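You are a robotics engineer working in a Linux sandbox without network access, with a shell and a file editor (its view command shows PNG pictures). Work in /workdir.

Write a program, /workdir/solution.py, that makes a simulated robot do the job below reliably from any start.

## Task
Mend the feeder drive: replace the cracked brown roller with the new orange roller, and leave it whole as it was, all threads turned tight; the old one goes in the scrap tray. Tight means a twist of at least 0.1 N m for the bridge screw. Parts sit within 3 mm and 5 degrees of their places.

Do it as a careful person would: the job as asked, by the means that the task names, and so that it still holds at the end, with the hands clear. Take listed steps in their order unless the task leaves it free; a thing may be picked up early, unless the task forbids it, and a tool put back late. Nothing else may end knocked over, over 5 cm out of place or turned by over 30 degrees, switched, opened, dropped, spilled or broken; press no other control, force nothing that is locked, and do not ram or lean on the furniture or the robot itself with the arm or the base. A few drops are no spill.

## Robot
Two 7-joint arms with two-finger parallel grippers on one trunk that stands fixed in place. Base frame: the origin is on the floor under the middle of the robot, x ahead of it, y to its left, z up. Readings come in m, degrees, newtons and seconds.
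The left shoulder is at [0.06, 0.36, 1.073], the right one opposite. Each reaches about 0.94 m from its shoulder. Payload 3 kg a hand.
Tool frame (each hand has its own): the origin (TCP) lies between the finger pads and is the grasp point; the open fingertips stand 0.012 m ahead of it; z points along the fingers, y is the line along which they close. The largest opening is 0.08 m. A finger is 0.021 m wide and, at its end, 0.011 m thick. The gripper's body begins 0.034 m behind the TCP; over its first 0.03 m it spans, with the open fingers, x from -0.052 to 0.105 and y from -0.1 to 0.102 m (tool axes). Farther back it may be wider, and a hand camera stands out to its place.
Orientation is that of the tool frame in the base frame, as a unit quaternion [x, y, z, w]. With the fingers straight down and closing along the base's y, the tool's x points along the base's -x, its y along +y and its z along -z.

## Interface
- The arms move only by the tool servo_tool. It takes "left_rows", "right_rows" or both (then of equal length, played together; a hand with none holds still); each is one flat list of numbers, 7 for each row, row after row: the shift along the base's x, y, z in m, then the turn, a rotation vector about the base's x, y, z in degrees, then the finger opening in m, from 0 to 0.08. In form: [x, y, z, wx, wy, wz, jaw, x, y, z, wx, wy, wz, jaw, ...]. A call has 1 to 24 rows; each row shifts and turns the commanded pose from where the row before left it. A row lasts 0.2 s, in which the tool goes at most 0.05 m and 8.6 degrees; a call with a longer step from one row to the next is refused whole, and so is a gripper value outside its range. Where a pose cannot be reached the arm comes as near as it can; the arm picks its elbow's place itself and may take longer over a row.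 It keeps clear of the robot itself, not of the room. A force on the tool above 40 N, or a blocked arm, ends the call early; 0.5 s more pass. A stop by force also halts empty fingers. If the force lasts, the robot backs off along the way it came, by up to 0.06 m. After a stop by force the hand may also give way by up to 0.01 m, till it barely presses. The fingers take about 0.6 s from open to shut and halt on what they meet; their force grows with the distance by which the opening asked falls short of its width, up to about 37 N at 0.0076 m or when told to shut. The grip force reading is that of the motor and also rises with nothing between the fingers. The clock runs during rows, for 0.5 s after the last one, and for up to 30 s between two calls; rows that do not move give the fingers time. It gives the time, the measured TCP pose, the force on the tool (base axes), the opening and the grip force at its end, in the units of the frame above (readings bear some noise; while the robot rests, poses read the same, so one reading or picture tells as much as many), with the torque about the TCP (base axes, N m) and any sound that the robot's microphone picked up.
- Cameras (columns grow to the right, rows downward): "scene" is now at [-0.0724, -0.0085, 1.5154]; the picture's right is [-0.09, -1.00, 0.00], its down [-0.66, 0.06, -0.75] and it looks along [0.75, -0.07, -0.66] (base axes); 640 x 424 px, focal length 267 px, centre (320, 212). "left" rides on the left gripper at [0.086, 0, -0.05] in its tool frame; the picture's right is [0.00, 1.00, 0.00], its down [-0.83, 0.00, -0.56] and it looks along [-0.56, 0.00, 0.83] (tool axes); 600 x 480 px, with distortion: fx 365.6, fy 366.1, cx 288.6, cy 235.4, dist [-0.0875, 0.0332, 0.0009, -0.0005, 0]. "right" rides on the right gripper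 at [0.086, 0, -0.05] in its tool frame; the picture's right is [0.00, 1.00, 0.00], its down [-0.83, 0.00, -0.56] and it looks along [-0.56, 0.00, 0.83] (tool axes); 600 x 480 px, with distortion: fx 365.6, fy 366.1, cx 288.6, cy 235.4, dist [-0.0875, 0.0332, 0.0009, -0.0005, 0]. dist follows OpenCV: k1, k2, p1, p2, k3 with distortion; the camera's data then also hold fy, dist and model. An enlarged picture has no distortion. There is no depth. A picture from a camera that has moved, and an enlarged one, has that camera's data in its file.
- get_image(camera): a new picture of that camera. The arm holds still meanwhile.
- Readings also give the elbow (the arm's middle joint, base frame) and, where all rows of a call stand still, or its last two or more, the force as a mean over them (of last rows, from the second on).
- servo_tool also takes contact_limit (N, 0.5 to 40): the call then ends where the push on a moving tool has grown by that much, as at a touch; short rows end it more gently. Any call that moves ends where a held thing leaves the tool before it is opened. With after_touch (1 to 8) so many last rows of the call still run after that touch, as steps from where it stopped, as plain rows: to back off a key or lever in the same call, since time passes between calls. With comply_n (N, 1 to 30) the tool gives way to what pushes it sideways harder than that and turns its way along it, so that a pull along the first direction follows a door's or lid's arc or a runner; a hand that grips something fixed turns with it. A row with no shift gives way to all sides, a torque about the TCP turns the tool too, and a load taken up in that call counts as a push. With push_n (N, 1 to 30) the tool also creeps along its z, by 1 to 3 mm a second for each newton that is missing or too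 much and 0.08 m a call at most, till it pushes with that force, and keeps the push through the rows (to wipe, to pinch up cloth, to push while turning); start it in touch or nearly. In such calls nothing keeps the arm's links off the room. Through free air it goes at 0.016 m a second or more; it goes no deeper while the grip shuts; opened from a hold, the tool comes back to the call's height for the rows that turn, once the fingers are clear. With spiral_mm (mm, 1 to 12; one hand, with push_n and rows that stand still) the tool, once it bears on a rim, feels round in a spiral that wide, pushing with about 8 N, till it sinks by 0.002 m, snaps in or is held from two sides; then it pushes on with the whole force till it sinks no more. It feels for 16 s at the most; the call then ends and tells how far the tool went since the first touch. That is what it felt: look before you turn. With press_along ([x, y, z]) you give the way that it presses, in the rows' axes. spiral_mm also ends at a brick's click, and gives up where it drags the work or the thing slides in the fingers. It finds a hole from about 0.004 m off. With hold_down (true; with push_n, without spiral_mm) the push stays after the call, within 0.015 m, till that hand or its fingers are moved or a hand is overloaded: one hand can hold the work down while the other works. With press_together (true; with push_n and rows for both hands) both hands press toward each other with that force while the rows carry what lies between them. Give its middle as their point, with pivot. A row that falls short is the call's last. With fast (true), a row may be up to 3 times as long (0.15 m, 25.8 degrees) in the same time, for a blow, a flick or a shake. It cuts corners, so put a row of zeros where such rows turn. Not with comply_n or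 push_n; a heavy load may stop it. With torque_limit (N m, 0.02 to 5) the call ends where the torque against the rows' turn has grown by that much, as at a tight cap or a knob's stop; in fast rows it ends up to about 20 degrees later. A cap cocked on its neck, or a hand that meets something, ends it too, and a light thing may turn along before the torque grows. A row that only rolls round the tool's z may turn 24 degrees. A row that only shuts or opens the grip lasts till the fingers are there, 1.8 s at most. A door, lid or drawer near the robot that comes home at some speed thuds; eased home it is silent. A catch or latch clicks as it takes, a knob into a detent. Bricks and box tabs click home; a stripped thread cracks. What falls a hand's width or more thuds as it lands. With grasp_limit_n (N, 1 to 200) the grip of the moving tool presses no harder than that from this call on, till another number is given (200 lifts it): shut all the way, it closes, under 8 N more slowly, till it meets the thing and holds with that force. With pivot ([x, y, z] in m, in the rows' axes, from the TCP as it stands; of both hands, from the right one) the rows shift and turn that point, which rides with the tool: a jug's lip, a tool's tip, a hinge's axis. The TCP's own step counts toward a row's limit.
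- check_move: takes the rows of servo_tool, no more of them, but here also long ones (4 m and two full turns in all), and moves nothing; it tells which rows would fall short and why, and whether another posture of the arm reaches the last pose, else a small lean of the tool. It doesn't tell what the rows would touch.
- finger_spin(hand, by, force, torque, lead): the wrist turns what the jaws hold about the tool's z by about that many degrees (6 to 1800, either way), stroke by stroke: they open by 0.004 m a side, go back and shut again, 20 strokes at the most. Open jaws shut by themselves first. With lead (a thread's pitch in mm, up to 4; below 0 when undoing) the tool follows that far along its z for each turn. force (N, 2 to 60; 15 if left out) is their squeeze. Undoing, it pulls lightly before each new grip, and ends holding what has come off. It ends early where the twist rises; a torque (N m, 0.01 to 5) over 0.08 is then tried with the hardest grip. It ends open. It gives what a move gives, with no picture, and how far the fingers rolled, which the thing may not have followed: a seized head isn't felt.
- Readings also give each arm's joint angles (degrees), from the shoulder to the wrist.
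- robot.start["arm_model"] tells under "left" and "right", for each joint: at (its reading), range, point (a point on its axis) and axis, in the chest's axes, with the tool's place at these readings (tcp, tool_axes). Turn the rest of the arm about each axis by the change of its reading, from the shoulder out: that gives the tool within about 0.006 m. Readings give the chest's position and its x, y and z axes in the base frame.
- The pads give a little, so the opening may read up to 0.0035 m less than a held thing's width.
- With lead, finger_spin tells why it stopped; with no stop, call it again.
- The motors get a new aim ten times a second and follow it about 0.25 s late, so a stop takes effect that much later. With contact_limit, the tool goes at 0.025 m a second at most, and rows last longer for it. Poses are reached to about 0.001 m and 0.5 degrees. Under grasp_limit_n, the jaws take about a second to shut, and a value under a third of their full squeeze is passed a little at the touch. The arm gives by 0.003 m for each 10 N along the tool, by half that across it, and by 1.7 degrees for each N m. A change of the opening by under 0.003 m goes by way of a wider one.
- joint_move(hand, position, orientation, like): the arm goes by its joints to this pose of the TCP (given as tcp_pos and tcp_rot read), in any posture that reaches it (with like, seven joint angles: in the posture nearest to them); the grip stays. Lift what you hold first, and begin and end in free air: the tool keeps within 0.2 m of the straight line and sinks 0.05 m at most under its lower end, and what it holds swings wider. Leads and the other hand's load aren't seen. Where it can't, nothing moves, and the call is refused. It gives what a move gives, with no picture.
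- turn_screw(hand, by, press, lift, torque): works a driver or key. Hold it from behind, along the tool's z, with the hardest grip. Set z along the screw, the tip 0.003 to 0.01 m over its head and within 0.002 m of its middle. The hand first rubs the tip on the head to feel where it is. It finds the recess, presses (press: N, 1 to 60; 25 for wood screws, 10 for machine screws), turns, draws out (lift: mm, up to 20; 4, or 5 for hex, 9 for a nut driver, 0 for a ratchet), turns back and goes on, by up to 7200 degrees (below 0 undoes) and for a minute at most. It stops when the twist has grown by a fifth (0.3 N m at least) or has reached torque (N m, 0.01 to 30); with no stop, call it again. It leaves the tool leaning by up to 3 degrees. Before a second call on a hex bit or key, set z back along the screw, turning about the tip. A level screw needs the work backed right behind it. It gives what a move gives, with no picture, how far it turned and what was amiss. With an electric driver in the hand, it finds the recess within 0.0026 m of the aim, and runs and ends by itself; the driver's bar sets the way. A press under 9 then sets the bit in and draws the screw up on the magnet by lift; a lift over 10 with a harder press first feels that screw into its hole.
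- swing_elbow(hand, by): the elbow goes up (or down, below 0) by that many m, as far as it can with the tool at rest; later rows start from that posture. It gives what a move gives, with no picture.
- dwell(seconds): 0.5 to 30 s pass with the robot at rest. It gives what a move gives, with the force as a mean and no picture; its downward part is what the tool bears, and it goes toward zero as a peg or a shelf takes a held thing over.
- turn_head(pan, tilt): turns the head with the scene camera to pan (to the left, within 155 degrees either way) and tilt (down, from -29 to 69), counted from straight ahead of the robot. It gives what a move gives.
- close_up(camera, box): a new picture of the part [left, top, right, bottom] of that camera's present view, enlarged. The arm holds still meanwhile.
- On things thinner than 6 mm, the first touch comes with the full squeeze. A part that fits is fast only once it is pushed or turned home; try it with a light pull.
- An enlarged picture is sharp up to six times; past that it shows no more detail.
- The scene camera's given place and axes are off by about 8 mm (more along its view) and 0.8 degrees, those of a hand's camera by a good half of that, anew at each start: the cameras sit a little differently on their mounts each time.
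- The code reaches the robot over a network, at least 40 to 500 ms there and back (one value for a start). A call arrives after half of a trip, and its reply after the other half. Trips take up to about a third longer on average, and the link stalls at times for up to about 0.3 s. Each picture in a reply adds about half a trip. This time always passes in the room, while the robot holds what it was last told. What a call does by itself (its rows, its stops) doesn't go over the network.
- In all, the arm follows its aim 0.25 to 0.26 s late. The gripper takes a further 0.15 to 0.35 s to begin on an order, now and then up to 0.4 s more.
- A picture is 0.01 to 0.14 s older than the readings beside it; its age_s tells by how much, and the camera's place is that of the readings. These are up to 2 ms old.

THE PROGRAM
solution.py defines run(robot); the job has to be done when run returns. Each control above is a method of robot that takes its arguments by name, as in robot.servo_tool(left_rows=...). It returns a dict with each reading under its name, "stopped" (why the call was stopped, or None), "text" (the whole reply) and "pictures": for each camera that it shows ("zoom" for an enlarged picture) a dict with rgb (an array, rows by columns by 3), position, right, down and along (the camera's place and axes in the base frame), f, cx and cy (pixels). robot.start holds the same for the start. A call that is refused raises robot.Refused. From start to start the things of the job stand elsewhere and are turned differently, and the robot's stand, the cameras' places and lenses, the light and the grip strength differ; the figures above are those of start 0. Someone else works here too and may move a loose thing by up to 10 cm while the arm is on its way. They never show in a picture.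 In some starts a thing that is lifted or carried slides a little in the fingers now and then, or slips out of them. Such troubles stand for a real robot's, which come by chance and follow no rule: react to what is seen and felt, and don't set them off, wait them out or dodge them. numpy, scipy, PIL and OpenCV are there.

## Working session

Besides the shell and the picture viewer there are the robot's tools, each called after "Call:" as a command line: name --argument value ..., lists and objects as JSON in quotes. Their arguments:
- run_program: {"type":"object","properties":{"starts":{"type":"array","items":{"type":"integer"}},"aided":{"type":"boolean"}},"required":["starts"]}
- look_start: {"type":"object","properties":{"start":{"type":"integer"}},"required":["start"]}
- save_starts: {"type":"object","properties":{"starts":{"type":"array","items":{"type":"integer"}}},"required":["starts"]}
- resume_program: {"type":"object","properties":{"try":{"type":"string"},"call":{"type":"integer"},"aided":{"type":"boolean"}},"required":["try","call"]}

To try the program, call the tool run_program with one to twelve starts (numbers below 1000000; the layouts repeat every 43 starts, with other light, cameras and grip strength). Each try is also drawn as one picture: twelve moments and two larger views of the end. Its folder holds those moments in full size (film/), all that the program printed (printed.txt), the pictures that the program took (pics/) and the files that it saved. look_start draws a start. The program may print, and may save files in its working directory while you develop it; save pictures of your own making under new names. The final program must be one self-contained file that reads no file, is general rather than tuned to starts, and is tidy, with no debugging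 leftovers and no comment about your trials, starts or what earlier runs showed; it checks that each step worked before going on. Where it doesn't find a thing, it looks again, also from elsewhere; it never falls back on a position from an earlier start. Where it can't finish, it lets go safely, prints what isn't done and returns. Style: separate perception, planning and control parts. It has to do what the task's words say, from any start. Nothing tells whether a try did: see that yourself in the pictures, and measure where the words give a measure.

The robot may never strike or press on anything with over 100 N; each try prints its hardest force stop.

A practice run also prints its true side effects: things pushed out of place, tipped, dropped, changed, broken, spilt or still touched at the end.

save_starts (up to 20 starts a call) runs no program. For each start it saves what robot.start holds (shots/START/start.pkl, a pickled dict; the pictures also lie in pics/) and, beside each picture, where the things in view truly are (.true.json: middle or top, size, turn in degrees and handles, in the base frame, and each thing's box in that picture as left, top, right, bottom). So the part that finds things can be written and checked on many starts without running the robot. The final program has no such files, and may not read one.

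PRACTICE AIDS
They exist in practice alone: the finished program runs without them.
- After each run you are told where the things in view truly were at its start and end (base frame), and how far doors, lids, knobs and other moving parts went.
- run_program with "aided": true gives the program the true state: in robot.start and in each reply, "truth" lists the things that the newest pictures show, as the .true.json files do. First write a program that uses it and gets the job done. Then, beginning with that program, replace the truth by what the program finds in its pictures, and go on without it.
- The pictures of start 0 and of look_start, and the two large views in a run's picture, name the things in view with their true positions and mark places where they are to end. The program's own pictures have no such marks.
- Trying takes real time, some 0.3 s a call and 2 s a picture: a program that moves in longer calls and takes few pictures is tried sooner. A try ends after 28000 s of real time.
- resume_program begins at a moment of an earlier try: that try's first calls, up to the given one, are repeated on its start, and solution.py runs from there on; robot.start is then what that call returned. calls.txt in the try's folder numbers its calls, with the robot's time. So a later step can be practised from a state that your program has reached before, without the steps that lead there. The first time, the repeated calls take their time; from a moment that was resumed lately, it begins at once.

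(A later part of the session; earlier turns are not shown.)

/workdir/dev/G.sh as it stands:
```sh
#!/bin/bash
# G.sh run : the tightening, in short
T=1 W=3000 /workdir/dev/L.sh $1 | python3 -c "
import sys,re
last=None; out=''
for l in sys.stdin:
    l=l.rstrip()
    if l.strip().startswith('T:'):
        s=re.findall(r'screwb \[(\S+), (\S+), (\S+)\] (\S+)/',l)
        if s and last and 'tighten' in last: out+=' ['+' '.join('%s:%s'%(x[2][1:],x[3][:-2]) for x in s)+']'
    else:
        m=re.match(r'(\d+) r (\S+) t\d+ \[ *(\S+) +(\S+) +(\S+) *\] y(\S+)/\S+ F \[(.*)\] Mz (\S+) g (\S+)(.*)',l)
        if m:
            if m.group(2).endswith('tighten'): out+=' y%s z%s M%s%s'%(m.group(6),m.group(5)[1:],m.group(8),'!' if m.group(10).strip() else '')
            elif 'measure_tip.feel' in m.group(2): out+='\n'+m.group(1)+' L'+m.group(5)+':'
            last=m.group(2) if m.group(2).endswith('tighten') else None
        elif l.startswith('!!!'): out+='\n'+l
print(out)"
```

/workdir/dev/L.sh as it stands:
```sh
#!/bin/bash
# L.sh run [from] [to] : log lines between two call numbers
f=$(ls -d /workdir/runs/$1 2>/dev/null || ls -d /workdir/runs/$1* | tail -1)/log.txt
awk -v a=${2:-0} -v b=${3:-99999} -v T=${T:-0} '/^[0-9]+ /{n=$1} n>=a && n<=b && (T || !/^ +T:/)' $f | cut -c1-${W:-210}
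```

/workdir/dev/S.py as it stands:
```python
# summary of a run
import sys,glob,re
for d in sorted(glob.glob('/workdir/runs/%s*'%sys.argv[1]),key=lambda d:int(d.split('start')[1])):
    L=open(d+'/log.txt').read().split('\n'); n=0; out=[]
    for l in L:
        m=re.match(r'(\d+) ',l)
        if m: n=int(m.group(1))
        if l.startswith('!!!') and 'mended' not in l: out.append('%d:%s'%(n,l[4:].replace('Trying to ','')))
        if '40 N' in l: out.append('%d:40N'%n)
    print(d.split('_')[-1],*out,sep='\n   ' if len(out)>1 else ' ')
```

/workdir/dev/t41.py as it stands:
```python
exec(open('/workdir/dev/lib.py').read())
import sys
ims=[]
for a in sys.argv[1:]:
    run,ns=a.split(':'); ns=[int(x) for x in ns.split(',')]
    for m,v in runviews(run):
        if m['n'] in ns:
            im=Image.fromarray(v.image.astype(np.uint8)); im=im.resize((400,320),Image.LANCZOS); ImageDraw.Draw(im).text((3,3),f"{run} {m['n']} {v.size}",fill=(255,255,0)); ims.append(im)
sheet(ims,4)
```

```bash
cd /workdir; python3 dev/S.py 078; for s in 63 64 66 70 72 76 89 96; do echo == $s; dev/G.sh 078_start$s 2>&1 | grep -v '!!!' | grep . | cut -c1-260 | head -12; done; grep ===== runs/078_start89/log.txt
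```

```text
start63 176:put the cracked roller in the scrap tray: the cracked roller slipped out of the fingers
start64
   394:40N
   394:put in the first screw: the fingers missed the screw
start66 60:40N
start70
start72
start76 343:put in the second screw: the screw has tipped in the fingers
start89
   333:40N
   333:put in the first screw: the fingers missed the screw
   406:put in the first screw: the screw won't stand up
   481:put in the first screw: the screw won't stand up
   576:put in the first screw: the screw won't stand up
   624:put in the first screw: the screw slipped out of the fingers
start96
== 63
432 L917.9: y130 z72. M0.04! y93 z70.5 M-0.02! y87 z70.5 M-0.02! y81 z70.9 M0.28! y84 z70.9 M0.01!
449 L919.: y130 z72.2 M-0.02! y60 z70.9 M-0.01! y54 z70.9 M0.26! y48 z70.9 M0.28! y51 z71.3 M-0.01!
465 L918.3:
== 64
502 L918.5: y130 z77.3 M0.04! y108 z75.7 M0.01! y102 z75.1 M0.32! y105 z75.1 M0.03!
517 L924.: y130 z83. M0.03! y40 z80.3 M-0.03! y34 z80.1 M0.2! y28 z80.8 M0.4! y30 z80.8 M-0.02!
533 L926.8:
== 66
364 L916.9: y130 z71.1 M-0.03! y89 z70.7 M-0.03! y83 z70.7 M0.2! y77 z71. M0.32! y80 z71. M0.01!
380 L917.5: y130 z70.9 M-0.02! y99 z71.7 M0.01! y93 z71.7 M0.25! y88 z70.1 M0.31! y90 z70.1 M0.0!
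396 L917.7:
== 70
434 L917.8: y130 z72.2 M0.0! y89 z70.8 M-0.02! y82 z70.1 M-0.03! y77 z70.1 M0.36! y79 z70.1 M-0.05!
450 L915.9: y130 z69.8 M-0.11! y114 z69.3 M0.01! y109 z69.9 M0.2! y103 z69.4 M0.36! y106 z69.4 M0.01!
467 L918.5:
== 72
444 L920.9: y130 z75.6 M-0.04! y104 z74.3 M0.04! y98 z74.4 M0.03! y93 z74.4 M0.4! y95 z74.4 M0.01!
460 L921.5: y130 z75. M0.02! y61 z74.9 M-0.01! y55 z74.9 M0.15! y49 z75.7 M0.27! y43 z75.7 M0.3! y45 z73.2 M-0.02!
479 L921.5:
== 76
433 L917.9: y130 z71.4 M0.01! y75 z71.3 M0.02! y70 z71.6 M0.17! y64 z71.6 M0.22! y58 z70.3 M0.31! y60 z70.3 M-0.03!
451 L917.7: y130 z73.9 M-0.01! y108 z71.7 M-0.01! y102 z70.7 M0.25! y96 z70.7 M0.29! y99 z70.7 M-0.01!
468 L917.9:
== 89
794 L920.: y130 z73.9 M-0.03! y62 z71.3 M-0.04! y56 z72.2 M0.01! y51 z72.2 M0.27! y45 z72.7 M0.4! y47 z72.7 M0.0!
811 L918.1: y130 z72.9 M0.02! y98 z71. M0.02! y92 z72.8 M0.15! y87 z72.8 M0.27! y81 z72.8 M0.25! y75 z72.4 M0.38! y77 z72.4 M0.0!
831 L919.6:
== 96
387 L919.9: y130 z73.8 M0.0! y106 z72.2 M0.0! y100 z73.4 M0.2! y95 z73.8 M0.36! y97 z72.4 M-0.02!
403 L918.9: y130 z75.4 M0.02! y110 z72.3 M0.03! y104 z73. M0.25! y99 z73. M0.41! y101 z73. M-0.01!
419 L919.6:
===== 0 look over the bench
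===== 15 bring the drive within reach
===== 29 take out the first screw
===== 80 take out the second screw
===== 143 take off the bridge
===== 155 take off the spacer
===== 167 take off the cracked roller
===== 178 put the cracked roller in the scrap tray
===== 196 put on the new roller
===== 234 put on the spacer
===== 247 put on the bridge
===== 266 put in the first screw
===== 714 put in the second screw
===== 783 tighten the screws
===== 828 put the screwdriver back
===== 843 put the drive back in its place
===== 856 take the hands away
```

View /workdir/runs/078_start89/film.png

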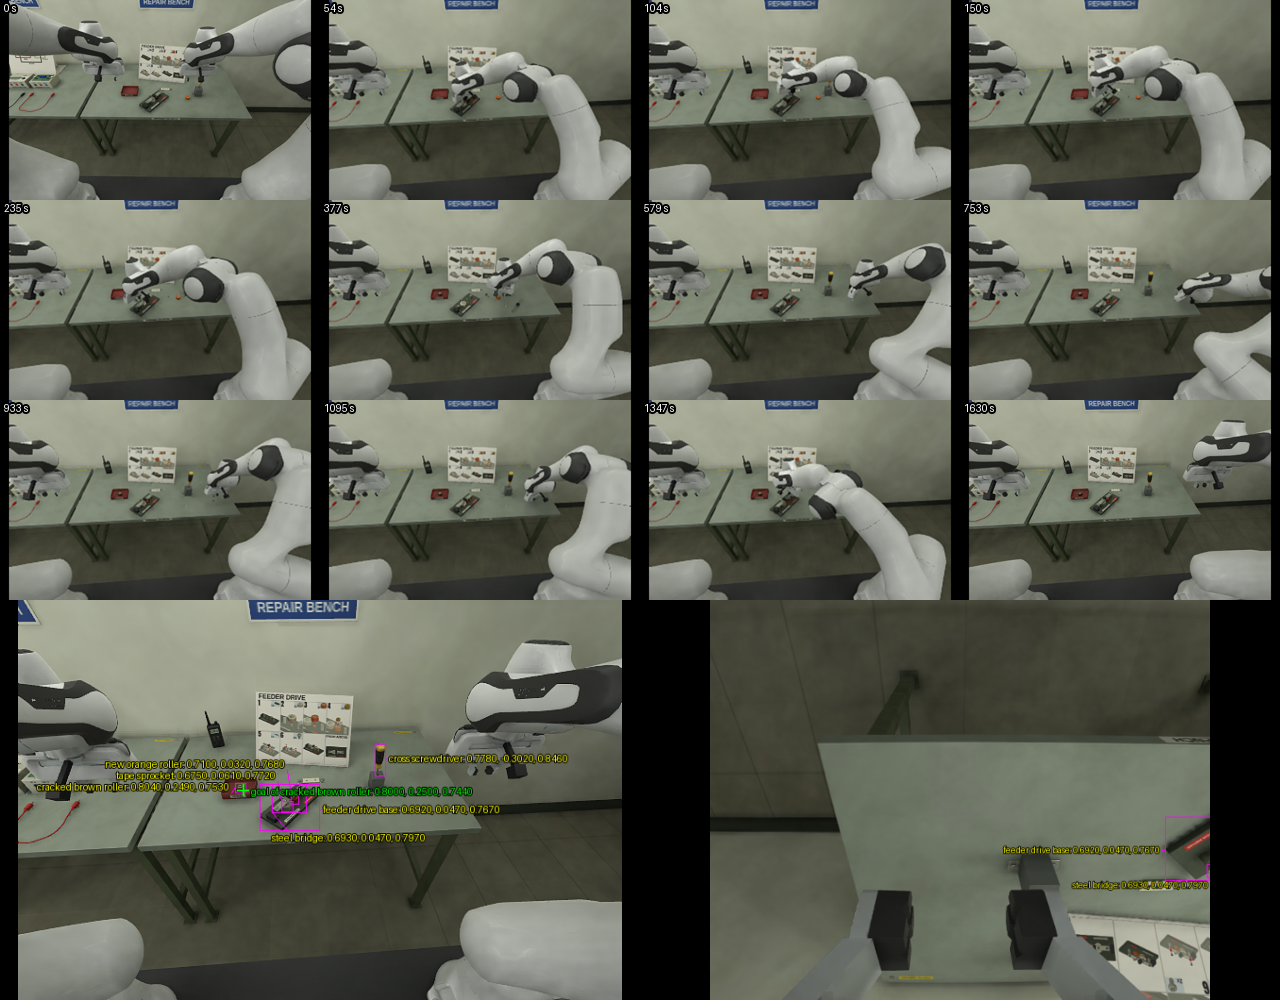

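```bash
cd /workdir; W=175 dev/L.sh 078_start89 322 440 | grep -v '^      \(search\|fit\)' | sed 's/ F \[[^]]*\] Mz [^ ]*//; s/stopped in row//' | cut -c1-150
```

```text
322 r pick_up.grab.feel t610 [ 690.6 -481.3  765.8] y0/0.2 g 0.0098 j-32,46,21 
323 r pick_up_upright.lay_down.travel t614 [ 693.1 -485.1  780.5] y0/31.8 g 0.0098 j-21,62,18 
324 r pick_up_upright.lay_down.feel t617 [ 692.2 -484.7  756.4] y0/31.8 g 0.0098 j-20,65,18  8 (right hand): touch
325 r pick_up_upright.lay_down.grip t618 [ 692.3 -484.7  756.4] y0/31.8 g 0.0186 j-20,65,18 
326 r pick_up_upright.lay_down.move t619 [ 692.7 -485.2  795.2] y0/31.8 g 0.0186 j-21,61,18 
327 r find.close_in.travel t622 [ 689.7 -486.3  805.6] y15/0.4 g 0.0287 j-33,41,23 
328 close_up right grab.find.close_in
      locate screw (array([ 686.1, -484.9,  746.2]), 'y-17/180 q0.48')
329 r find.close_in.travel t627 [ 685.8 -485.2  802.2] y45/0.0 g 0.0287 j-39,43,30 
330 close_up right grab.find.close_in
331 r pick_up.grab.travel t630 [ 686.6 -484.   776. ] y75/0.3 g 0.0287 j-42,48,32 
332 r pick_up.grab.feel t632 [ 685.1 -484.7  751.8] y75/0.3 g 0.0289 j-40,50,30 
333 r pick_up.grab.grip t633 [ 685.  -484.5  751.9] y75/0.2 g 0.0226 j-40,50,30  1 (right hand): the force on the tool passed its limi
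!!! Trying to put in the first screw: the fingers missed the screw
334 l recover.withdraw.grip t634 [ 447.8  451.6 1079.3] y-0/0.2 g 0.0461 j-16,-27,3 
335 r recover.withdraw.grip t636 [ 685.  -484.6  751.7] y75/0.2 g 0.0329 j-40,50,30 
336 r recover.withdraw t637 [ 685.9 -485.   800.9] y75/0.2 g 0.0329 j-43,44,34 
337 r find.close_in.travel t641 [ 686.8 -486.2  802.4] y15/0.3 g 0.0288 j-34,41,23 
338 close_up right grab.find.close_in
339 r pick_up.grab.travel t644 [ 685.9 -484.9  777.7] y30/0.4 g 0.0288 j-34,44,24 
340 r pick_up.grab.feel t646 [ 685.8 -486.   752.1] y30/0.4 g 0.0288 j-33,47,23 
341 r pick_up.grab.grip t647 [ 685.5 -484.6  751.9] y30/0.4 g 0.0101 j-33,47,23 
342 r pick_up.grab.feel t649 [ 684.2 -484.6  765.4] y30/0.4 g 0.0101 j-34,46,23 
343 r pick_up_upright.lay_down.travel t652 [ 685.7 -488.8  779. ] y30/31.6 g 0.0101 j-57,52,38 
344 r pick_up_upright.lay_down.feel t655 [ 686.8 -488.4  756.2] y30/31.6 g 0.0101 j-55,55,36  8 (right hand): touch
345 r pick_up_upright.lay_down.grip t656 [ 685.4 -488.4  755.9] y30/31.6 g 0.0187 j-55,55,36 
346 r pick_up_upright.lay_down.move t657 [ 684.9 -488.2  794.6] y30/31.6 g 0.0187 j-58,50,40 
347 r find.close_in.travel t661 [ 689.3 -483.6  805.3] y15/0.4 g 0.0288 j-33,41,23 
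348 close_up right grab.find.close_in
      locate screw (array([ 692.4, -484.6,  746.2]), 'y8/180 q0.39')
349 r find.close_in.travel t665 [ 692.5 -485.2  802. ] y45/0.6 g 0.0288 j-37,43,28 
350 close_up right grab.find.close_in
351 r pick_up.grab.travel t668 [ 691.3 -484.4  774.4] y15/0.4 g 0.0288 j-32,45,22 
352 r pick_up.grab.feel t670 [ 690.5 -484.1  752.9] y15/0.4 g 0.0289 j-31,47,20 
353 r pick_up.grab.grip t672 [ 691.1 -482.8  752.7] y15/0.3 g 0.0099 j-31,47,20 
354 r pick_up.grab.feel t673 [ 691.8 -484.   763.8] y15/0.4 g 0.0099 j-31,46,21 
355 r pick_up_upright.lay_down.travel t677 [ 692.9 -482.2  779.8] y15/31.6 g 0.0099 j-18,60,15 
356 r pick_up_upright.lay_down.feel t679 [ 693.5 -482.8  754.7] y15/31.6 g 0.0099 j-17,63,15  8 (right hand): touch
357 r pick_up_upright.lay_down.grip t680 [ 693.5 -482.8  754.7] y15/31.6 g 0.019 j-17,63,15 
358 r pick_up_upright.lay_down.move t681 [ 693.5 -482.6  796.1] y15/31.6 g 0.019 j-17,58,15 
359 r find.close_in.travel t684 [ 690.5 -484.1  808.2] y15/0.4 g 0.0289 j-30,40,20 
360 close_up right grab.find.close_in
      locate screw (array([ 683.7, -485.5,  746.2]), 'y11/180 q0.59')
361 r find.close_in.travel t688 [ 684.7 -485.1  803.2] y15/0.4 g 0.0289 j-31,40,20 
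362 close_up right grab.find.close_in
363 r pick_up.grab.travel t691 [ 682.5 -486.1  777.5] y30/0.4 g 0.0289 j-33,44,22 
364 r pick_up.grab.feel t693 [ 683.2 -484.8  753.4] y30/0.4 g 0.0289 j-32,46,21 
365 r pick_up.grab.grip t694 [ 683.1 -484.7  753.1] y30/0.5 g 0.0095 j-32,46,21 
366 r pick_up.grab.feel t696 [ 682.8 -485.5  765. ] y30/0.5 g 0.0095 j-32,45,22 
367 r pick_up_upright.lay_down.travel t700 [ 686.4 -487.6  780.5] y30/31.8 g 0.0095 j-56,51,38 
368 r pick_up_upright.lay_down.feel t702 [ 685.9 -487.1  755.9] y30/31.8 g 0.0095 j-54,54,36  8 (right hand): touch
369 r pick_up_upright.lay_down.grip t703 [ 685.8 -487.6  755.9] y30/31.8 g 0.0188 j-54,54,36 
370 r pick_up_upright.lay_down.move t705 [ 684.6 -488.4  794.7] y30/31.8 g 0.0188 j-57,50,40 
371 r find.close_in.travel t708 [ 690.2 -485.7  806.6] y14/0.3 g 0.0287 j-32,40,21 
372 close_up right grab.find.close_in
      locate screw (array([ 696.1, -482. ,  746.2]), 'y0/180 q0.47')
373 r find.close_in.travel t712 [ 695.2 -483.1  801.2] y14/0.3 g 0.0287 j-31,42,21 
374 close_up right grab.find.close_in
375 r pick_up.grab.travel t715 [ 694.4 -483.5  777.1] y45/0.1 g 0.0287 j-34,46,25 
376 r pick_up.grab.feel t717 [ 696.8 -483.2  752.3] y45/0.2 g 0.0287 j-33,49,23 
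377 r pick_up.grab.grip t718 [ 696.8 -483.3  752.2] y45/0.1 g 0.0094 j-33,49,23 
378 r pick_up.grab.feel t720 [ 696.3 -483.2  765.2] y45/0.2 g 0.0094 j-34,47,24 
379 r pick_up_upright.lay_down.travel t723 [ 693.3 -496.4  781.6] y45/32.1 g 0.0094 j-17,54,14 
380 r pick_up_upright.lay_down.feel t726 [ 692.8 -496.5  755.4] y45/32.1 g 0.0094 j-16,56,14  8 (right hand): touch
381 r pick_up_upright.lay_down.grip t727 [ 692.7 -496.6  755.4] y45/32.1 g 0.0187 j-16,56,14 
382 r pick_up_upright.lay_down.move t728 [ 691.4 -497.4  796.2] y45/32.2 g 0.0187 j-16,52,14 
383 r find.close_in.travel t732 [ 690.9 -500.6  807. ] y15/0.3 g 0.029 j-32,40,20 
384 close_up right grab.find.close_in
      locate screw (array([ 687.2, -502.3,  746.2]), 'y41/180 q0.53')
385 r find.close_in.travel t736 [ 686.9 -500.8  801.7] y45/0.1 g 0.029 j-38,42,26 
386 close_up right grab.find.close_in
387 r pick_up.grab.travel t738 [ 688.4 -502.2  776.5] y45/0.1 g 0.029 j-36,45,25 
388 r pick_up.grab.feel t740 [ 687.7 -502.3  751. ] y45/0.1 g 0.029 j-35,48,23 
389 r pick_up.grab.grip t742 [ 687.7 -502.3  750.9] y45/0.1 g 0.0097 j-35,48,23 
390 r pick_up.grab.feel t743 [ 688.4 -502.5  763.5] y45/0.1 g 0.0097 j-36,47,24 
391 r pick_up_upright.lay_down.travel t747 [ 686.  -503.6  780.7] y45/32.4 g 0.0098 j-64,57,46 
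392 r pick_up_upright.lay_down.feel t750 [ 686.6 -503.6  756.2] y45/32.4 g 0.0098 j-62,60,44  8 (right hand): touch
393 r pick_up_upright.lay_down.grip t752 [ 687.8 -503.4  755.6] y45/32.3 g 0.0188 j-62,59,44 
394 r pick_up_upright.lay_down.move t753 [ 686.9 -503.3  796.1] y45/32.3 g 0.0188 j-65,55,47 
395 r find.close_in.travel t757 [ 688.9 -500.   807. ] y15/0.3 g 0.0289 j-32,40,20 
396 close_up right grab.find.close_in
      locate screw (array([ 691.9, -497.7,  746.2]), 'y6/180 q0.49')
397 r find.close_in.travel t760 [ 692.  -497.5  801.5] y15/0.3 g 0.0289 j-31,41,20 
398 close_up right grab.find.close_in
      locate screw (array([ 692.3, -497.4,  746.2]), 'y14/180 q0.43')
399 r pick_up.grab.travel t765 [ 692.2 -497.5  777.1] y30/0.3 g 0.0289 j-32,45,21 
400 r pick_up.grab.feel t767 [ 694.2 -497.7  752.2] y30/0.4 g 0.0289 j-31,48,20  7 (right hand): touch
401 r pick_up.grab.grip t768 [ 694.2 -497.7  752.2] y30/0.4 g 0.0099 j-31,48,20 
402 r pick_up.grab.feel t770 [ 692.9 -496.1  763.4] y30/0.4 g 0.0099 j-32,46,20 
403 r pick_up_upright.lay_down.travel t774 [ 683.4 -485.6  779. ] y30/32.2 g 0.0099 j-56,52,39 
404 r pick_up_upright.lay_down.feel t776 [ 683.6 -486.8  755.2] y30/32.3 g 0.0099 j-54,54,36  8 (right hand): touch
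405 r pick_up_upright.lay_down.grip t777 [ 683.6 -486.9  755.2] y30/32.2 g 0.0186 j-54,54,36 
406 r pick_up_upright.lay_down.move t778 [ 684.1 -487.2  795.8] y30/32.2 g 0.0186 j-57,50,40 
!!! Trying to put in the first screw: the screw won't stand up
407 l recover.withdraw.grip t780 [ 447.4  450.9 1078.6] y-0/0.2 g 0.0461 j-16,-27,3 
408 r recover.withdraw.grip t780 [ 684.1 -487.   795.7] y30/32.2 g 0.0186 j-57,50,40 
409 r recover.withdraw t782 [ 683.5 -486.3  844.6] y30/32.2 g 0.0186 j-62,44,46 
410 r find.close_in.travel t786 [ 691.3 -484.   805.8] y15/0.0 g 0.0287 j-33,41,23 
411 close_up right grab.find.close_in
      locate screw (array([ 692.2, -484.9,  746.2]), 'y35/180 q0.47')
412 r find.close_in.travel t789 [ 690.8 -482.8  801.6] y15/0.0 g 0.0287 j-33,42,23 
413 close_up right grab.find.close_in
414 r pick_up.grab.travel t792 [ 693.1 -484.3  775.7] y-15/0.2 g 0.0287 j-27,44,17 
415 r pick_up.grab.feel t794 [ 693.2 -483.3  752.3] y-15/0.1 g 0.0285 j-26,47,16 
416 r pick_up.grab.grip t796 [ 693.4 -483.6  752.7] y-15/0.1 g 0.0096 j-26,46,16 
417 r pick_up.grab.feel t797 [ 692.7 -484.3  763.6] y-15/0.1 g 0.0096 j-27,45,16 
418 r pick_up_upright.lay_down.travel t800 [ 695.  -485.2  779.5] y-15/32.2 g 0.0096 j-21,64,16 
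419 r pick_up_upright.lay_down.feel t802 [ 697.1 -485.8  756.3] y-15/32.2 g 0.0096 j-21,67,16  8 (right hand): touch
420 r pick_up_upright.lay_down.grip t804 [ 697.1 -485.8  756.3] y-15/32.2 g 0.0187 j-21,67,16 
421 r pick_up_upright.lay_down.move t805 [ 695.  -485.3  795.3] y-15/32.2 g 0.0187 j-21,62,16 
422 r find.close_in.travel t809 [ 689.6 -485.3  806.8] y15/0.2 g 0.0289 j-31,40,21 
423 close_up right grab.find.close_in
      locate screw (array([ 690.4, -484.5,  746.2]), 'y11/180 q0.48')
424 r find.close_in.travel t812 [ 689.9 -485.6  800.6] y15/0.2 g 0.0289 j-31,41,21 
425 close_up right grab.find.close_in
426 r pick_up.grab.travel t815 [ 689.7 -483.7  777.5] y15/0.2 g 0.0289 j-30,44,20 
427 r pick_up.grab.feel t817 [ 690.1 -482.5  752.7] y15/0.2 g 0.0289 j-30,47,19 
428 r pick_up.grab.grip t818 [ 690.  -485.2  751.8] y15/0.1 g 0.0098 j-30,47,19 
429 r pick_up.grab.feel t819 [ 690.3 -483.7  763.6] y15/0.2 g 0.0098 j-30,46,20 
430 r pick_up_upright.lay_down.travel t823 [ 694.3 -484.6  778.4] y15/32.1 g 0.0098 j-17,60,14 
431 r pick_up_upright.lay_down.feel t825 [ 694.7 -483.8  755.6] y15/32.1 g 0.0098 j-16,63,14  8 (right hand): touch
432 r pick_up_upright.lay_down.grip t826 [ 694.7 -483.8  755.7] y15/32.1 g 0.019 j-16,63,14 
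433 r pick_up_upright.lay_down.move t828 [ 693.8 -483.3  795.7] y15/32.1 g 0.019 j-16,58,14 
434 r find.close_in.travel t830 [ 688.3 -483.7  807.8] y15/0.4 g 0.0288 j-30,40,20 
435 close_up right grab.find.close_in
      locate screw (array([ 687.4, -487.1,  746.2]), 'y45/180 q0.51')
436 r find.close_in.travel t835 [ 687.1 -487.2  802.5] y60/0.1 g 0.0288 j-38,42,28 
437 close_up right grab.find.close_in
438 r pick_up.grab.travel t838 [ 685.7 -487.3  777. ] y75/0.2 g 0.0288 j-39,46,29 
439 r pick_up.grab.feel t840 [ 687.2 -487.4  753.6] y75/0.2 g 0.0288 j-38,49,27 
440 r pick_up.grab.grip t841 [ 687.2 -487.2  753.3] y75/0.2 g 0.01 j-37,49,27 
```

```bash
cd /workdir; W=175 dev/L.sh 078_start64 380 412 | grep -v '^      \(search\|fit\)' | cut -c1-170
```

```text
380 r put_in.run_in t700 [ 772.  -151.   806.6] y-16/0.7 F [-0.1, 0.4, -0.3] Mz 0.16 g 0.0093 j20,54,-5 stopped in row 11 (right hand): the torque grew by the amount aske
381 r run_in.swing_back.grip t701 [ 772.  -151.   806.6] y-16/0.7 F [-0.4, 0.5, -0.8] Mz -0.01 g 0.019 j20,54,-5 
382 r put_in.run_in.swing_back t704 [ 774.6 -150.9  803.9] y184/0.5 F [0.6, 0.1, 0.4] Mz -0.02 g 0.019 j-4,60,29 
383 r run_in.swing_back.move t704 [ 773.1 -150.2  807.2] y184/0.4 F [-0.3, 0.0, 0.4] Mz 0.02 g 0.019 j-4,59,29 
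384 r put_in.run_in.grip t706 [ 773.1 -150.3  807.2] y183/0.5 F [-0.1, -0.5, -0.7] Mz -0.03 g 0.0092 j-4,59,29 
385 r put_in.run_in t708 [ 772.1 -151.7  807.2] y72/0.5 F [-2.1, 0.0, 0.1] Mz 0.08 g 0.0086 j8,55,11 stopped in row 7 (right hand): the torque grew by the amount asked; t
386 r run_in.swing_back.grip t710 [ 772.4 -150.3  805.9] y72/0.5 F [0.3, 0.4, 0.1] Mz 0.04 g 0.0187 j8,55,11 
387 r put_in.run_in.swing_back t712 [ 772.2 -149.6  803.7] y183/0.4 F [-1.1, 0.0, -0.2] Mz -0.03 g 0.0187 j-4,59,29 
388 r run_in.swing_back.move t712 [ 773.9 -152.1  806.8] y183/0.3 F [0.4, 0.2, 0.3] Mz -0.02 g 0.0187 j-4,59,29 
389 r put_in.run_in.grip t714 [ 774.5 -151.   807. ] y184/0.3 F [0.1, 3.8, 0.6] Mz -0.03 g 0.0091 j-4,59,29 
390 r put_in.run_in t716 [ 772.5 -151.6  805. ] y77/0.7 F [-1.2, -1.1, -0.2] Mz 0.1 g 0.0091 j7,55,12 stopped in row 6 (right hand): the torque grew by the amount asked; 
391 r run_in.swing_back.grip t717 [ 772.6 -151.6  805. ] y77/0.7 F [-0.2, 0.9, 0.3] Mz 0.01 g 0.0188 j8,55,12 
392 r put_in.run_in.swing_back t720 [ 773.4 -152.   805.4] y183/0.8 F [-0.5, -0.6, -0.3] Mz 0.05 g 0.0188 j-4,59,29 
393 r run_in.swing_back.move t720 [ 772.9 -151.3  806.6] y183/0.3 F [0.1, -0.1, -0.6] Mz -0.02 g 0.0188 j-4,59,29 
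394 r put_in.run_in.grip t722 [ 771.7 -150.7  807.4] y183/0.4 F [-1.0, 0.6, -0.2] Mz 0.0 g 0.0 j-4,59,29 stopped in row 2 (right hand): the force on the tool passed its l
!!! Trying to put in the first screw: the fingers missed the screw
395 l recover.withdraw.grip t723 [ 448.   449.5 1078.9] y0/0.5 F [0.0, 0.1, -0.7] Mz -0.03 g 0.0458 j-12,-26,-1 
396 r recover.withdraw.grip t724 [ 771.8 -150.8  807.4] y183/0.3 F [0.1, 0.5, 0.5] Mz 0.02 g 0.0189 j-4,59,29 
397 r recover.withdraw t726 [ 772.1 -149.5  856.9] y183/0.3 F [-0.6, 0.3, 0.5] Mz 0.01 g 0.0189 j-5,54,31 
398 r put_on.feel_for.travel t731 [ 773.6 -151.2  854.1] y27/0.5 F [-0.1, 0.2, -0.3] Mz -0.01 g 0.0322 j14,50,4 
399 r put_on.feel_for.feel t735 [ 771.9 -151.7  805.8] y27/0.6 F [-0.2, -0.4, -0.2] Mz -0.03 g 0.0322 j14,54,4 
400 r put_on.feel_for.grip t736 [ 771.8 -151.6  805.8] y27/0.2 F [0.5, -0.2, -0.4] Mz 0.03 g 0.0091 j14,54,4 
401 r feel_for.screw_holds.feel t737 [ 772.6 -150.5  806.6] y27/0.2 F [-0.6, -0.8, 0.2] Mz 0.02 g 0.0091 j14,54,4 stopped in row 3 (right hand): touch
402 r feel_for.screw_holds.feel t739 [ 773.6 -151.1  808.1] y27/0.2 F [0.6, 0.6, 2.1] Mz 0.03 g 0.0003 j13,54,4 stopped in row 5 (right hand): touch
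403 r feel_for.screw_holds.move t740 [ 773.6 -151.1  808.1] y27/0.3 F [-1.3, -1.0, 8.0] Mz 0.0 g 0.0003 j13,54,4 
404 r put_on.feel_for.grip t742 [ 773.5 -151.3  808. ] y27/0.3 F [-0.7, 0.3, -0.1] Mz -0.04 g 0.0318 j13,54,4 
405 r put_on.feel_for.move t743 [ 772.  -150.1  843.7] y27/0.3 F [0.8, 0.9, -0.2] Mz 0.01 g 0.0318 j13,50,4 
406 r straddle.sight_drive.travel t745 [738.7 -88.5 853.7] y27/0.3 F [0.8, -0.5, 0.2] Mz 0.0 g 0.0189 j18,47,5 
407 get_image right run_in.straddle.sight_drive
408 r run_in.straddle.move t747 [ 775.  -151.   824.6] y27/0.3 F [0.2, 0.9, -0.2] Mz -0.01 g 0.0189 j13,53,4 
409 r run_in.straddle.roll t749 [ 774.1 -151.8  826.3] y186/0.4 F [-0.1, -0.4, 0.5] Mz -0.03 g 0.0189 j-5,58,31 
410 r run_in.straddle.move t750 [ 773.1 -150.9  815.7] y185/0.5 F [-0.5, 0.7, 0.6] Mz 0.0 g 0.0189 j-4,58,30 
411 r run_in.straddle.move t751 [ 773.  -150.9  815.7] y185/0.3 F [-0.3, 0.5, -0.3] Mz -0.01 g 0.0189 j-5,58,30 
412 r run_in.straddle.feel t753 [ 774.4 -151.9  803.4] y185/0.3 F [0.0, 0.5, 0.0] Mz 0.01 g 0.0189 j-5,59,30 stopped in row 11 (right hand): touch
```

```bash
cd /workdir; W=175 dev/L.sh 078_start89 266 322 | grep -v '^      \(search\|fit\)' | sed 's/ F \[[^]]*\] Mz [^ ]*//; s/stopped in row//' | cut -c1-130; echo ...; W=175 dev/L.sh 078_start89 440 680 | grep  '^      locate\|!!!\|lay_down.feel\|grab.grip' | sed 's/ F \[[^]]*\] Mz [^ ]*//; s/stopped in row//' | cut -c1-110; python3 dev/t41.py 078_start89:268,330,350,374
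```

```text
266 r put_on.move t493 [678.   43.9 850.7] y49/0.1 g 0.0294 j14,53,27 
===== 266 put in the first screw
267 r find.close_in.travel t497 [ 749.6 -140.6  806.2] y0/0.4 g 0.0294 j6,52,16 
268 close_up right grab.find.close_in
      locate screw None
269 r find.close_in.travel t501 [ 749.7 -140.5  806.3] y45/0.3 g 0.0294 j-1,54,24 
270 close_up right grab.find.close_in
      locate screw None
271 r find.leads.travel t507 [ 719.  -139.5  932. ] y-0/0.1 g 0.0799 j0,36,22 
272 close_up right find.leads.screws_near
273 close_up right find.leads.screws_near
      locate screw (array([793. , -91.1, 746.2]), 'y6/180 q0.47')
274 close_up right find.leads.screws_near
      locate screw None
275 close_up right find.leads.screws_near
      locate screw None
276 close_up right find.leads.screws_near
      locate screw None
277 close_up right find.leads.screws_near
      locate screw None
278 close_up right find.leads.screws_near
      locate screw None
279 r find.close_in.travel t520 [785.7 -91.1 804.9] y-15/0.1 g 0.029 j12,63,15 
280 close_up right grab.find.close_in
281 r pick_up.grab.travel t522 [786.4 -88.6 779.1] y-15/0.1 g 0.029 j12,67,14 
282 r pick_up.grab.feel t524 [788.7 -88.7 753.9] y-15/0.1 g 0.029 j13,70,14 
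283 r pick_up.grab.grip t526 [788.8 -88.6 754.2] y-15/0.1 g 0.0093 j13,70,14 
284 r pick_up.grab.feel t527 [788.7 -87.  766.2] y-15/0.1 g 0.0093 j13,69,14 
285 r pick_up_upright.lay_down.travel t534 [ 734.8 -308.5  973.5] y-15/18.2 g 0.0093 j-8,22,14 
286 r pick_up_upright.lay_down.travel t539 [ 693.6 -480.3  779.8] y-15/32.2 g 0.0093 j1,44,-18 
287 r pick_up_upright.lay_down.travel t540 [ 693.5 -480.2  779.7] y-15/32.2 g 0.0093 j1,44,-18 
288 r pick_up_upright.lay_down.feel t542 [ 694.2 -481.7  756.1] y-15/32.2 g 0.0093 j2,47,-18  8 (right hand): touch
289 r pick_up_upright.lay_down.grip t544 [ 694.  -480.9  755.7] y-15/32.2 g 0.0184 j2,47,-18 
290 r pick_up_upright.lay_down.move t545 [ 694.8 -481.   795.5] y-15/32.2 g 0.0184 j-1,41,-16 
291 r find.close_in.travel t549 [ 703.6 -483.8  806. ] y15/0.3 g 0.0289 j-36,44,27 
292 close_up right grab.find.close_in
      locate screw (array([ 707.9, -486.8,  746.2]), 'y23/180 q0.49')
293 r find.close_in.travel t554 [ 707.8 -485.1  803.2] y60/0.2 g 0.0289 j-42,48,34 
294 close_up right grab.find.close_in
295 r pick_up.grab.travel t557 [ 706.8 -487.2  777.6] y90/0.3 g 0.0289 j-45,53,38 
296 r pick_up.grab.feel t559 [ 707.2 -485.3  751.8] y90/0.3 g 0.0284 j-43,56,36 
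297 r pick_up.grab.grip t560 [ 707.2 -485.2  751.8] y90/0.3 g 0.0097 j-43,56,36 
298 r pick_up.grab.feel t561 [ 707.7 -486.3  763.3] y90/0.3 g 0.0097 j-44,54,37 
299 r pick_up_upright.lay_down.travel t565 [ 690.2 -489.1  781.2] y90/32.2 g 0.0097 j-63,67,54 
300 r pick_up_upright.lay_down.feel t568 [ 690.8 -488.4  755.7] y90/32.1 g 0.0097 j-61,69,52  8 (right hand): touch
301 r pick_up_upright.lay_down.grip t569 [ 689.4 -488.5  755.9] y90/32.1 g 0.0187 j-62,69,52 
302 r pick_up_upright.lay_down.move t570 [ 690.1 -488.4  795.4] y90/32.0 g 0.0187 j-63,65,54 
303 r find.close_in.travel t575 [ 688.9 -487.7  806.2] y15/0.1 g 0.0288 j-36,42,26 
304 close_up right grab.find.close_in
      locate screw (array([ 690.2, -478. ,  746.2]), 'y3/180 q0.51')
305 r find.close_in.travel t579 [ 688.  -479.1  802. ] y45/0.1 g 0.0288 j-39,44,31 
306 close_up right grab.find.close_in
307 r pick_up.grab.travel t582 [ 688.5 -478.1  777.3] y45/0.1 g 0.0288 j-38,46,29 
308 r pick_up.grab.feel t584 [ 689.5 -479.   752.7] y45/0.1 g 0.0285 j-38,50,28 
309 r pick_up.grab.grip t585 [ 688.7 -478.5  753.4] y45/0.1 g 0.0096 j-38,50,28 
310 r pick_up.grab.feel t587 [ 687.7 -480.   764.4] y45/0.4 g 0.0096 j-38,48,29 
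311 r pick_up_upright.lay_down.travel t590 [ 683.  -490.   779.9] y45/31.7 g 0.0095 j-65,58,47 
312 r pick_up_upright.lay_down.feel t593 [ 685.7 -490.2  754.7] y45/31.7 g 0.0095 j-63,60,45  8 (right hand): touch
313 r pick_up_upright.lay_down.grip t594 [ 683.7 -489.2  755.7] y45/31.9 g 0.0189 j-63,60,45 
314 r pick_up_upright.lay_down.move t595 [ 683.6 -489.7  795. ] y45/31.9 g 0.0188 j-66,56,49 
315 r find.close_in.travel t599 [ 687.9 -485.1  807. ] y15/0.2 g 0.0286 j-36,41,26 
316 close_up right grab.find.close_in
      locate screw (array([ 692.1, -481.9,  746.2]), 'y7/180 q0.49')
317 r find.close_in.travel t603 [ 690.1 -481.8  802.6] y15/0.2 g 0.0286 j-35,42,26 
318 close_up right grab.find.close_in
319 r pick_up.grab.travel t606 [ 690.4 -480.8  778.1] y0/0.2 g 0.0286 j-31,44,21 
320 r pick_up.grab.feel t608 [ 689.3 -481.2  754.6] y0/0.2 g 0.0286 j-31,47,21 
321 r pick_up.grab.grip t609 [ 689.2 -481.6  754.3] y0/0.2 g 0.0098 j-31,47,21 
322 r pick_up.grab.feel t610 [ 690.6 -481.3  765.8] y0/0.2 g 0.0098 j-32,46,21 
...
440 r pick_up.grab.grip t841 [ 687.2 -487.2  753.3] y75/0.2 g 0.01 j-37,49,27 
443 r pick_up_upright.lay_down.feel t849 [ 686.3 -489.9  755.4] y45/32.3 g 0.01 j-60,58,43  8 (right hand): to
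      locate screw (array([ 692.8, -479.7,  746.2]), 'y-16/180 q0.53')
452 r pick_up.grab.grip t866 [ 691.9 -478.9  751.6] y60/0.2 g 0.0097 j-32,48,23 
455 r pick_up_upright.lay_down.feel t874 [ 688.9 -490.4  756.2] y90/31.9 g 0.0097 j-58,64,46  8 (right hand): 
      locate screw (array([ 689.7, -481. ,  746.2]), 'y-14/180 q0.50')
464 r pick_up.grab.grip t891 [ 688.6 -480.1  753.3] y30/0.2 g 0.0097 j-29,46,19 
467 r pick_up_upright.lay_down.feel t898 [ 695.1 -480.5  755.3] y30/32.2 g 0.0097 j-13,60,10  8 (right hand): 
      locate screw (array([ 686.7, -485.5,  746.2]), 'y-29/180 q0.54')
476 r pick_up.grab.grip t914 [ 688.1 -485.2  752.7] y30/0.1 g 0.0095 j-27,46,16 
479 r pick_up_upright.lay_down.feel t921 [ 695.2 -482.   755.6] y30/31.8 g 0.0095 j-11,59,8  8 (right hand): t
!!! Trying to put in the first screw: the screw won't stand up
      locate screw (array([ 686.7, -486.8,  746.2]), 'y13/180 q0.46')
491 r pick_up.grab.grip t940 [ 688.3 -486.2  751.6] y60/0.2 g 0.0098 j-30,47,19 
494 r pick_up_upright.lay_down.feel t948 [ 685.7 -486.9  756.3] y30/31.7 g 0.0098 j-52,53,36  8 (right hand): 
      locate screw None
      locate screw None
      locate screw None
      locate screw None
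      locate screw None
      locate screw None
      locate screw None
      locate screw None
      locate screw (array([ 694.7, -484.7,  746.2]), 'y1/180 q0.55')
      locate screw (array([ 694.7, -484.7,  746.2]), 'y-2/180 q0.65')
      locate screw None
      locate screw None
      locate screw None
      locate screw None
521 r pick_up.grab.grip t996 [ 693.1 -483.2  751.4] y14/0.3 g 0.0096 j-20,45,10 
524 r pick_up_upright.lay_down.feel t1003 [ 695.2 -485.   755.4] y14/31.7 g 0.0096 j-10,62,4  8 (right hand): 
      locate screw (array([ 684.1, -485.5,  746.2]), 'y11/180 q0.54')
533 r pick_up.grab.grip t1018 [ 684.8 -484.6  753.1] y0/0.3 g 0.0095 j-16,44,5 
536 r pick_up_upright.lay_down.feel t1025 [ 696.3 -485.3  755.6] y-0/32.0 g 0.0095 j-11,65,3  8 (right hand): 
      locate screw (array([ 687. , -483.6,  746.2]), 'y10/180 q0.59')
      locate screw (array([ 687. , -483.6,  746.2]), 'y23/180 q0.42')
545 r pick_up.grab.grip t1042 [ 687.5 -481.9  752. ] y0/0.3 g 0.0097 j-15,44,4 
548 r pick_up_upright.lay_down.feel t1049 [ 695.4 -483.4  756. ] y1/31.8 g 0.0097 j-10,64,2  8 (right hand): t
      locate screw (array([ 684.9, -484.4,  746.2]), 'y11/180 q0.52')
557 r pick_up.grab.grip t1066 [ 685.4 -484.1  752.6] y15/0.1 g 0.0095 j-16,44,5 
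560 r pick_up_upright.lay_down.feel t1073 [ 686.6 -487.2  755.5] y15/31.9 g 0.0095 j-42,49,27  8 (right hand):
      locate screw None
      locate screw (array([ 693.5, -484.6,  746.2]), 'y0/180 q0.45')
571 r pick_up.grab.grip t1095 [ 693.5 -483.9  751.5] y30/0.2 g 0.01 j-19,45,8 
574 r pick_up_upright.lay_down.feel t1102 [ 694.3 -482.9  754.9] y30/32.0 g 0.01 j-5,58,-1  8 (right hand): to
!!! Trying to put in the first screw: the screw won't stand up
      locate screw (array([ 685.5, -489.1,  746.2]), 'y9/180 q0.51')
586 r pick_up.grab.grip t1121 [ 683.9 -487.5  752.7] y0/0.4 g 0.0098 j-13,44,1 
589 r pick_up_upright.lay_down.feel t1128 [ 685.3 -483.8  755.9] y-0/31.9 g 0.0097 j-25,46,13  8 (right hand):
      locate screw (array([ 690.9, -484.3,  746.2]), 'y11/180 q0.56')
598 r pick_up.grab.grip t1144 [ 689.6 -483.2  754.1] y60/0.4 g 0.0094 j-23,46,12 
601 r pick_up_upright.lay_down.feel t1152 [ 689.3 -491.5  755.9] y90/32.1 g 0.0094 j-51,59,38  8 (right hand):
      locate screw (array([ 688.3, -481.9,  746.2]), 'y13/180 q0.57')
610 r pick_up.grab.grip t1170 [ 687.5 -481.2  753.5] y15/0.4 g 0.01 j-17,44,6 
613 r pick_up_upright.lay_down.feel t1177 [ 683.6 -485.1  756.7] y15/31.8 g 0.0096 j-41,49,26  8 (right hand):
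      locate screw (array([ 691.4, -481.1,  746.2]), 'y-13/180 q0.45')
622 r pick_up.grab.grip t1192 [ 691.  -483.1  752.7] y15/0.1 g 0.0094 j-19,45,8 
!!! Trying to put in the first screw: the screw slipped out of the fingers
      locate screw (array([ 661. , -497. ,  744.4]), 'y-55/71 q0.54')
      locate screw None
      locate screw None
      locate screw None
      locate screw None
      locate screw None
      locate screw (array([ 660.8, -497.1,  744.5]), 'y-57/69 q0.68')
646 r pick_up.grab.grip t1241 [ 658.4 -499.9  756.2] y33/32.1 g 0.0098 j-44,45,33 
649 r pick_up_upright.lay_down.feel t1248 [ 682.3 -494.4  756.2] y33/31.9 g 0.0098 j10,59,-23  8 (right hand):
656 r pick_up.grab.grip t1260 [ 676.7 -499.1  756. ] y15/0.3 g 0.0097 j2,44,-15 
```

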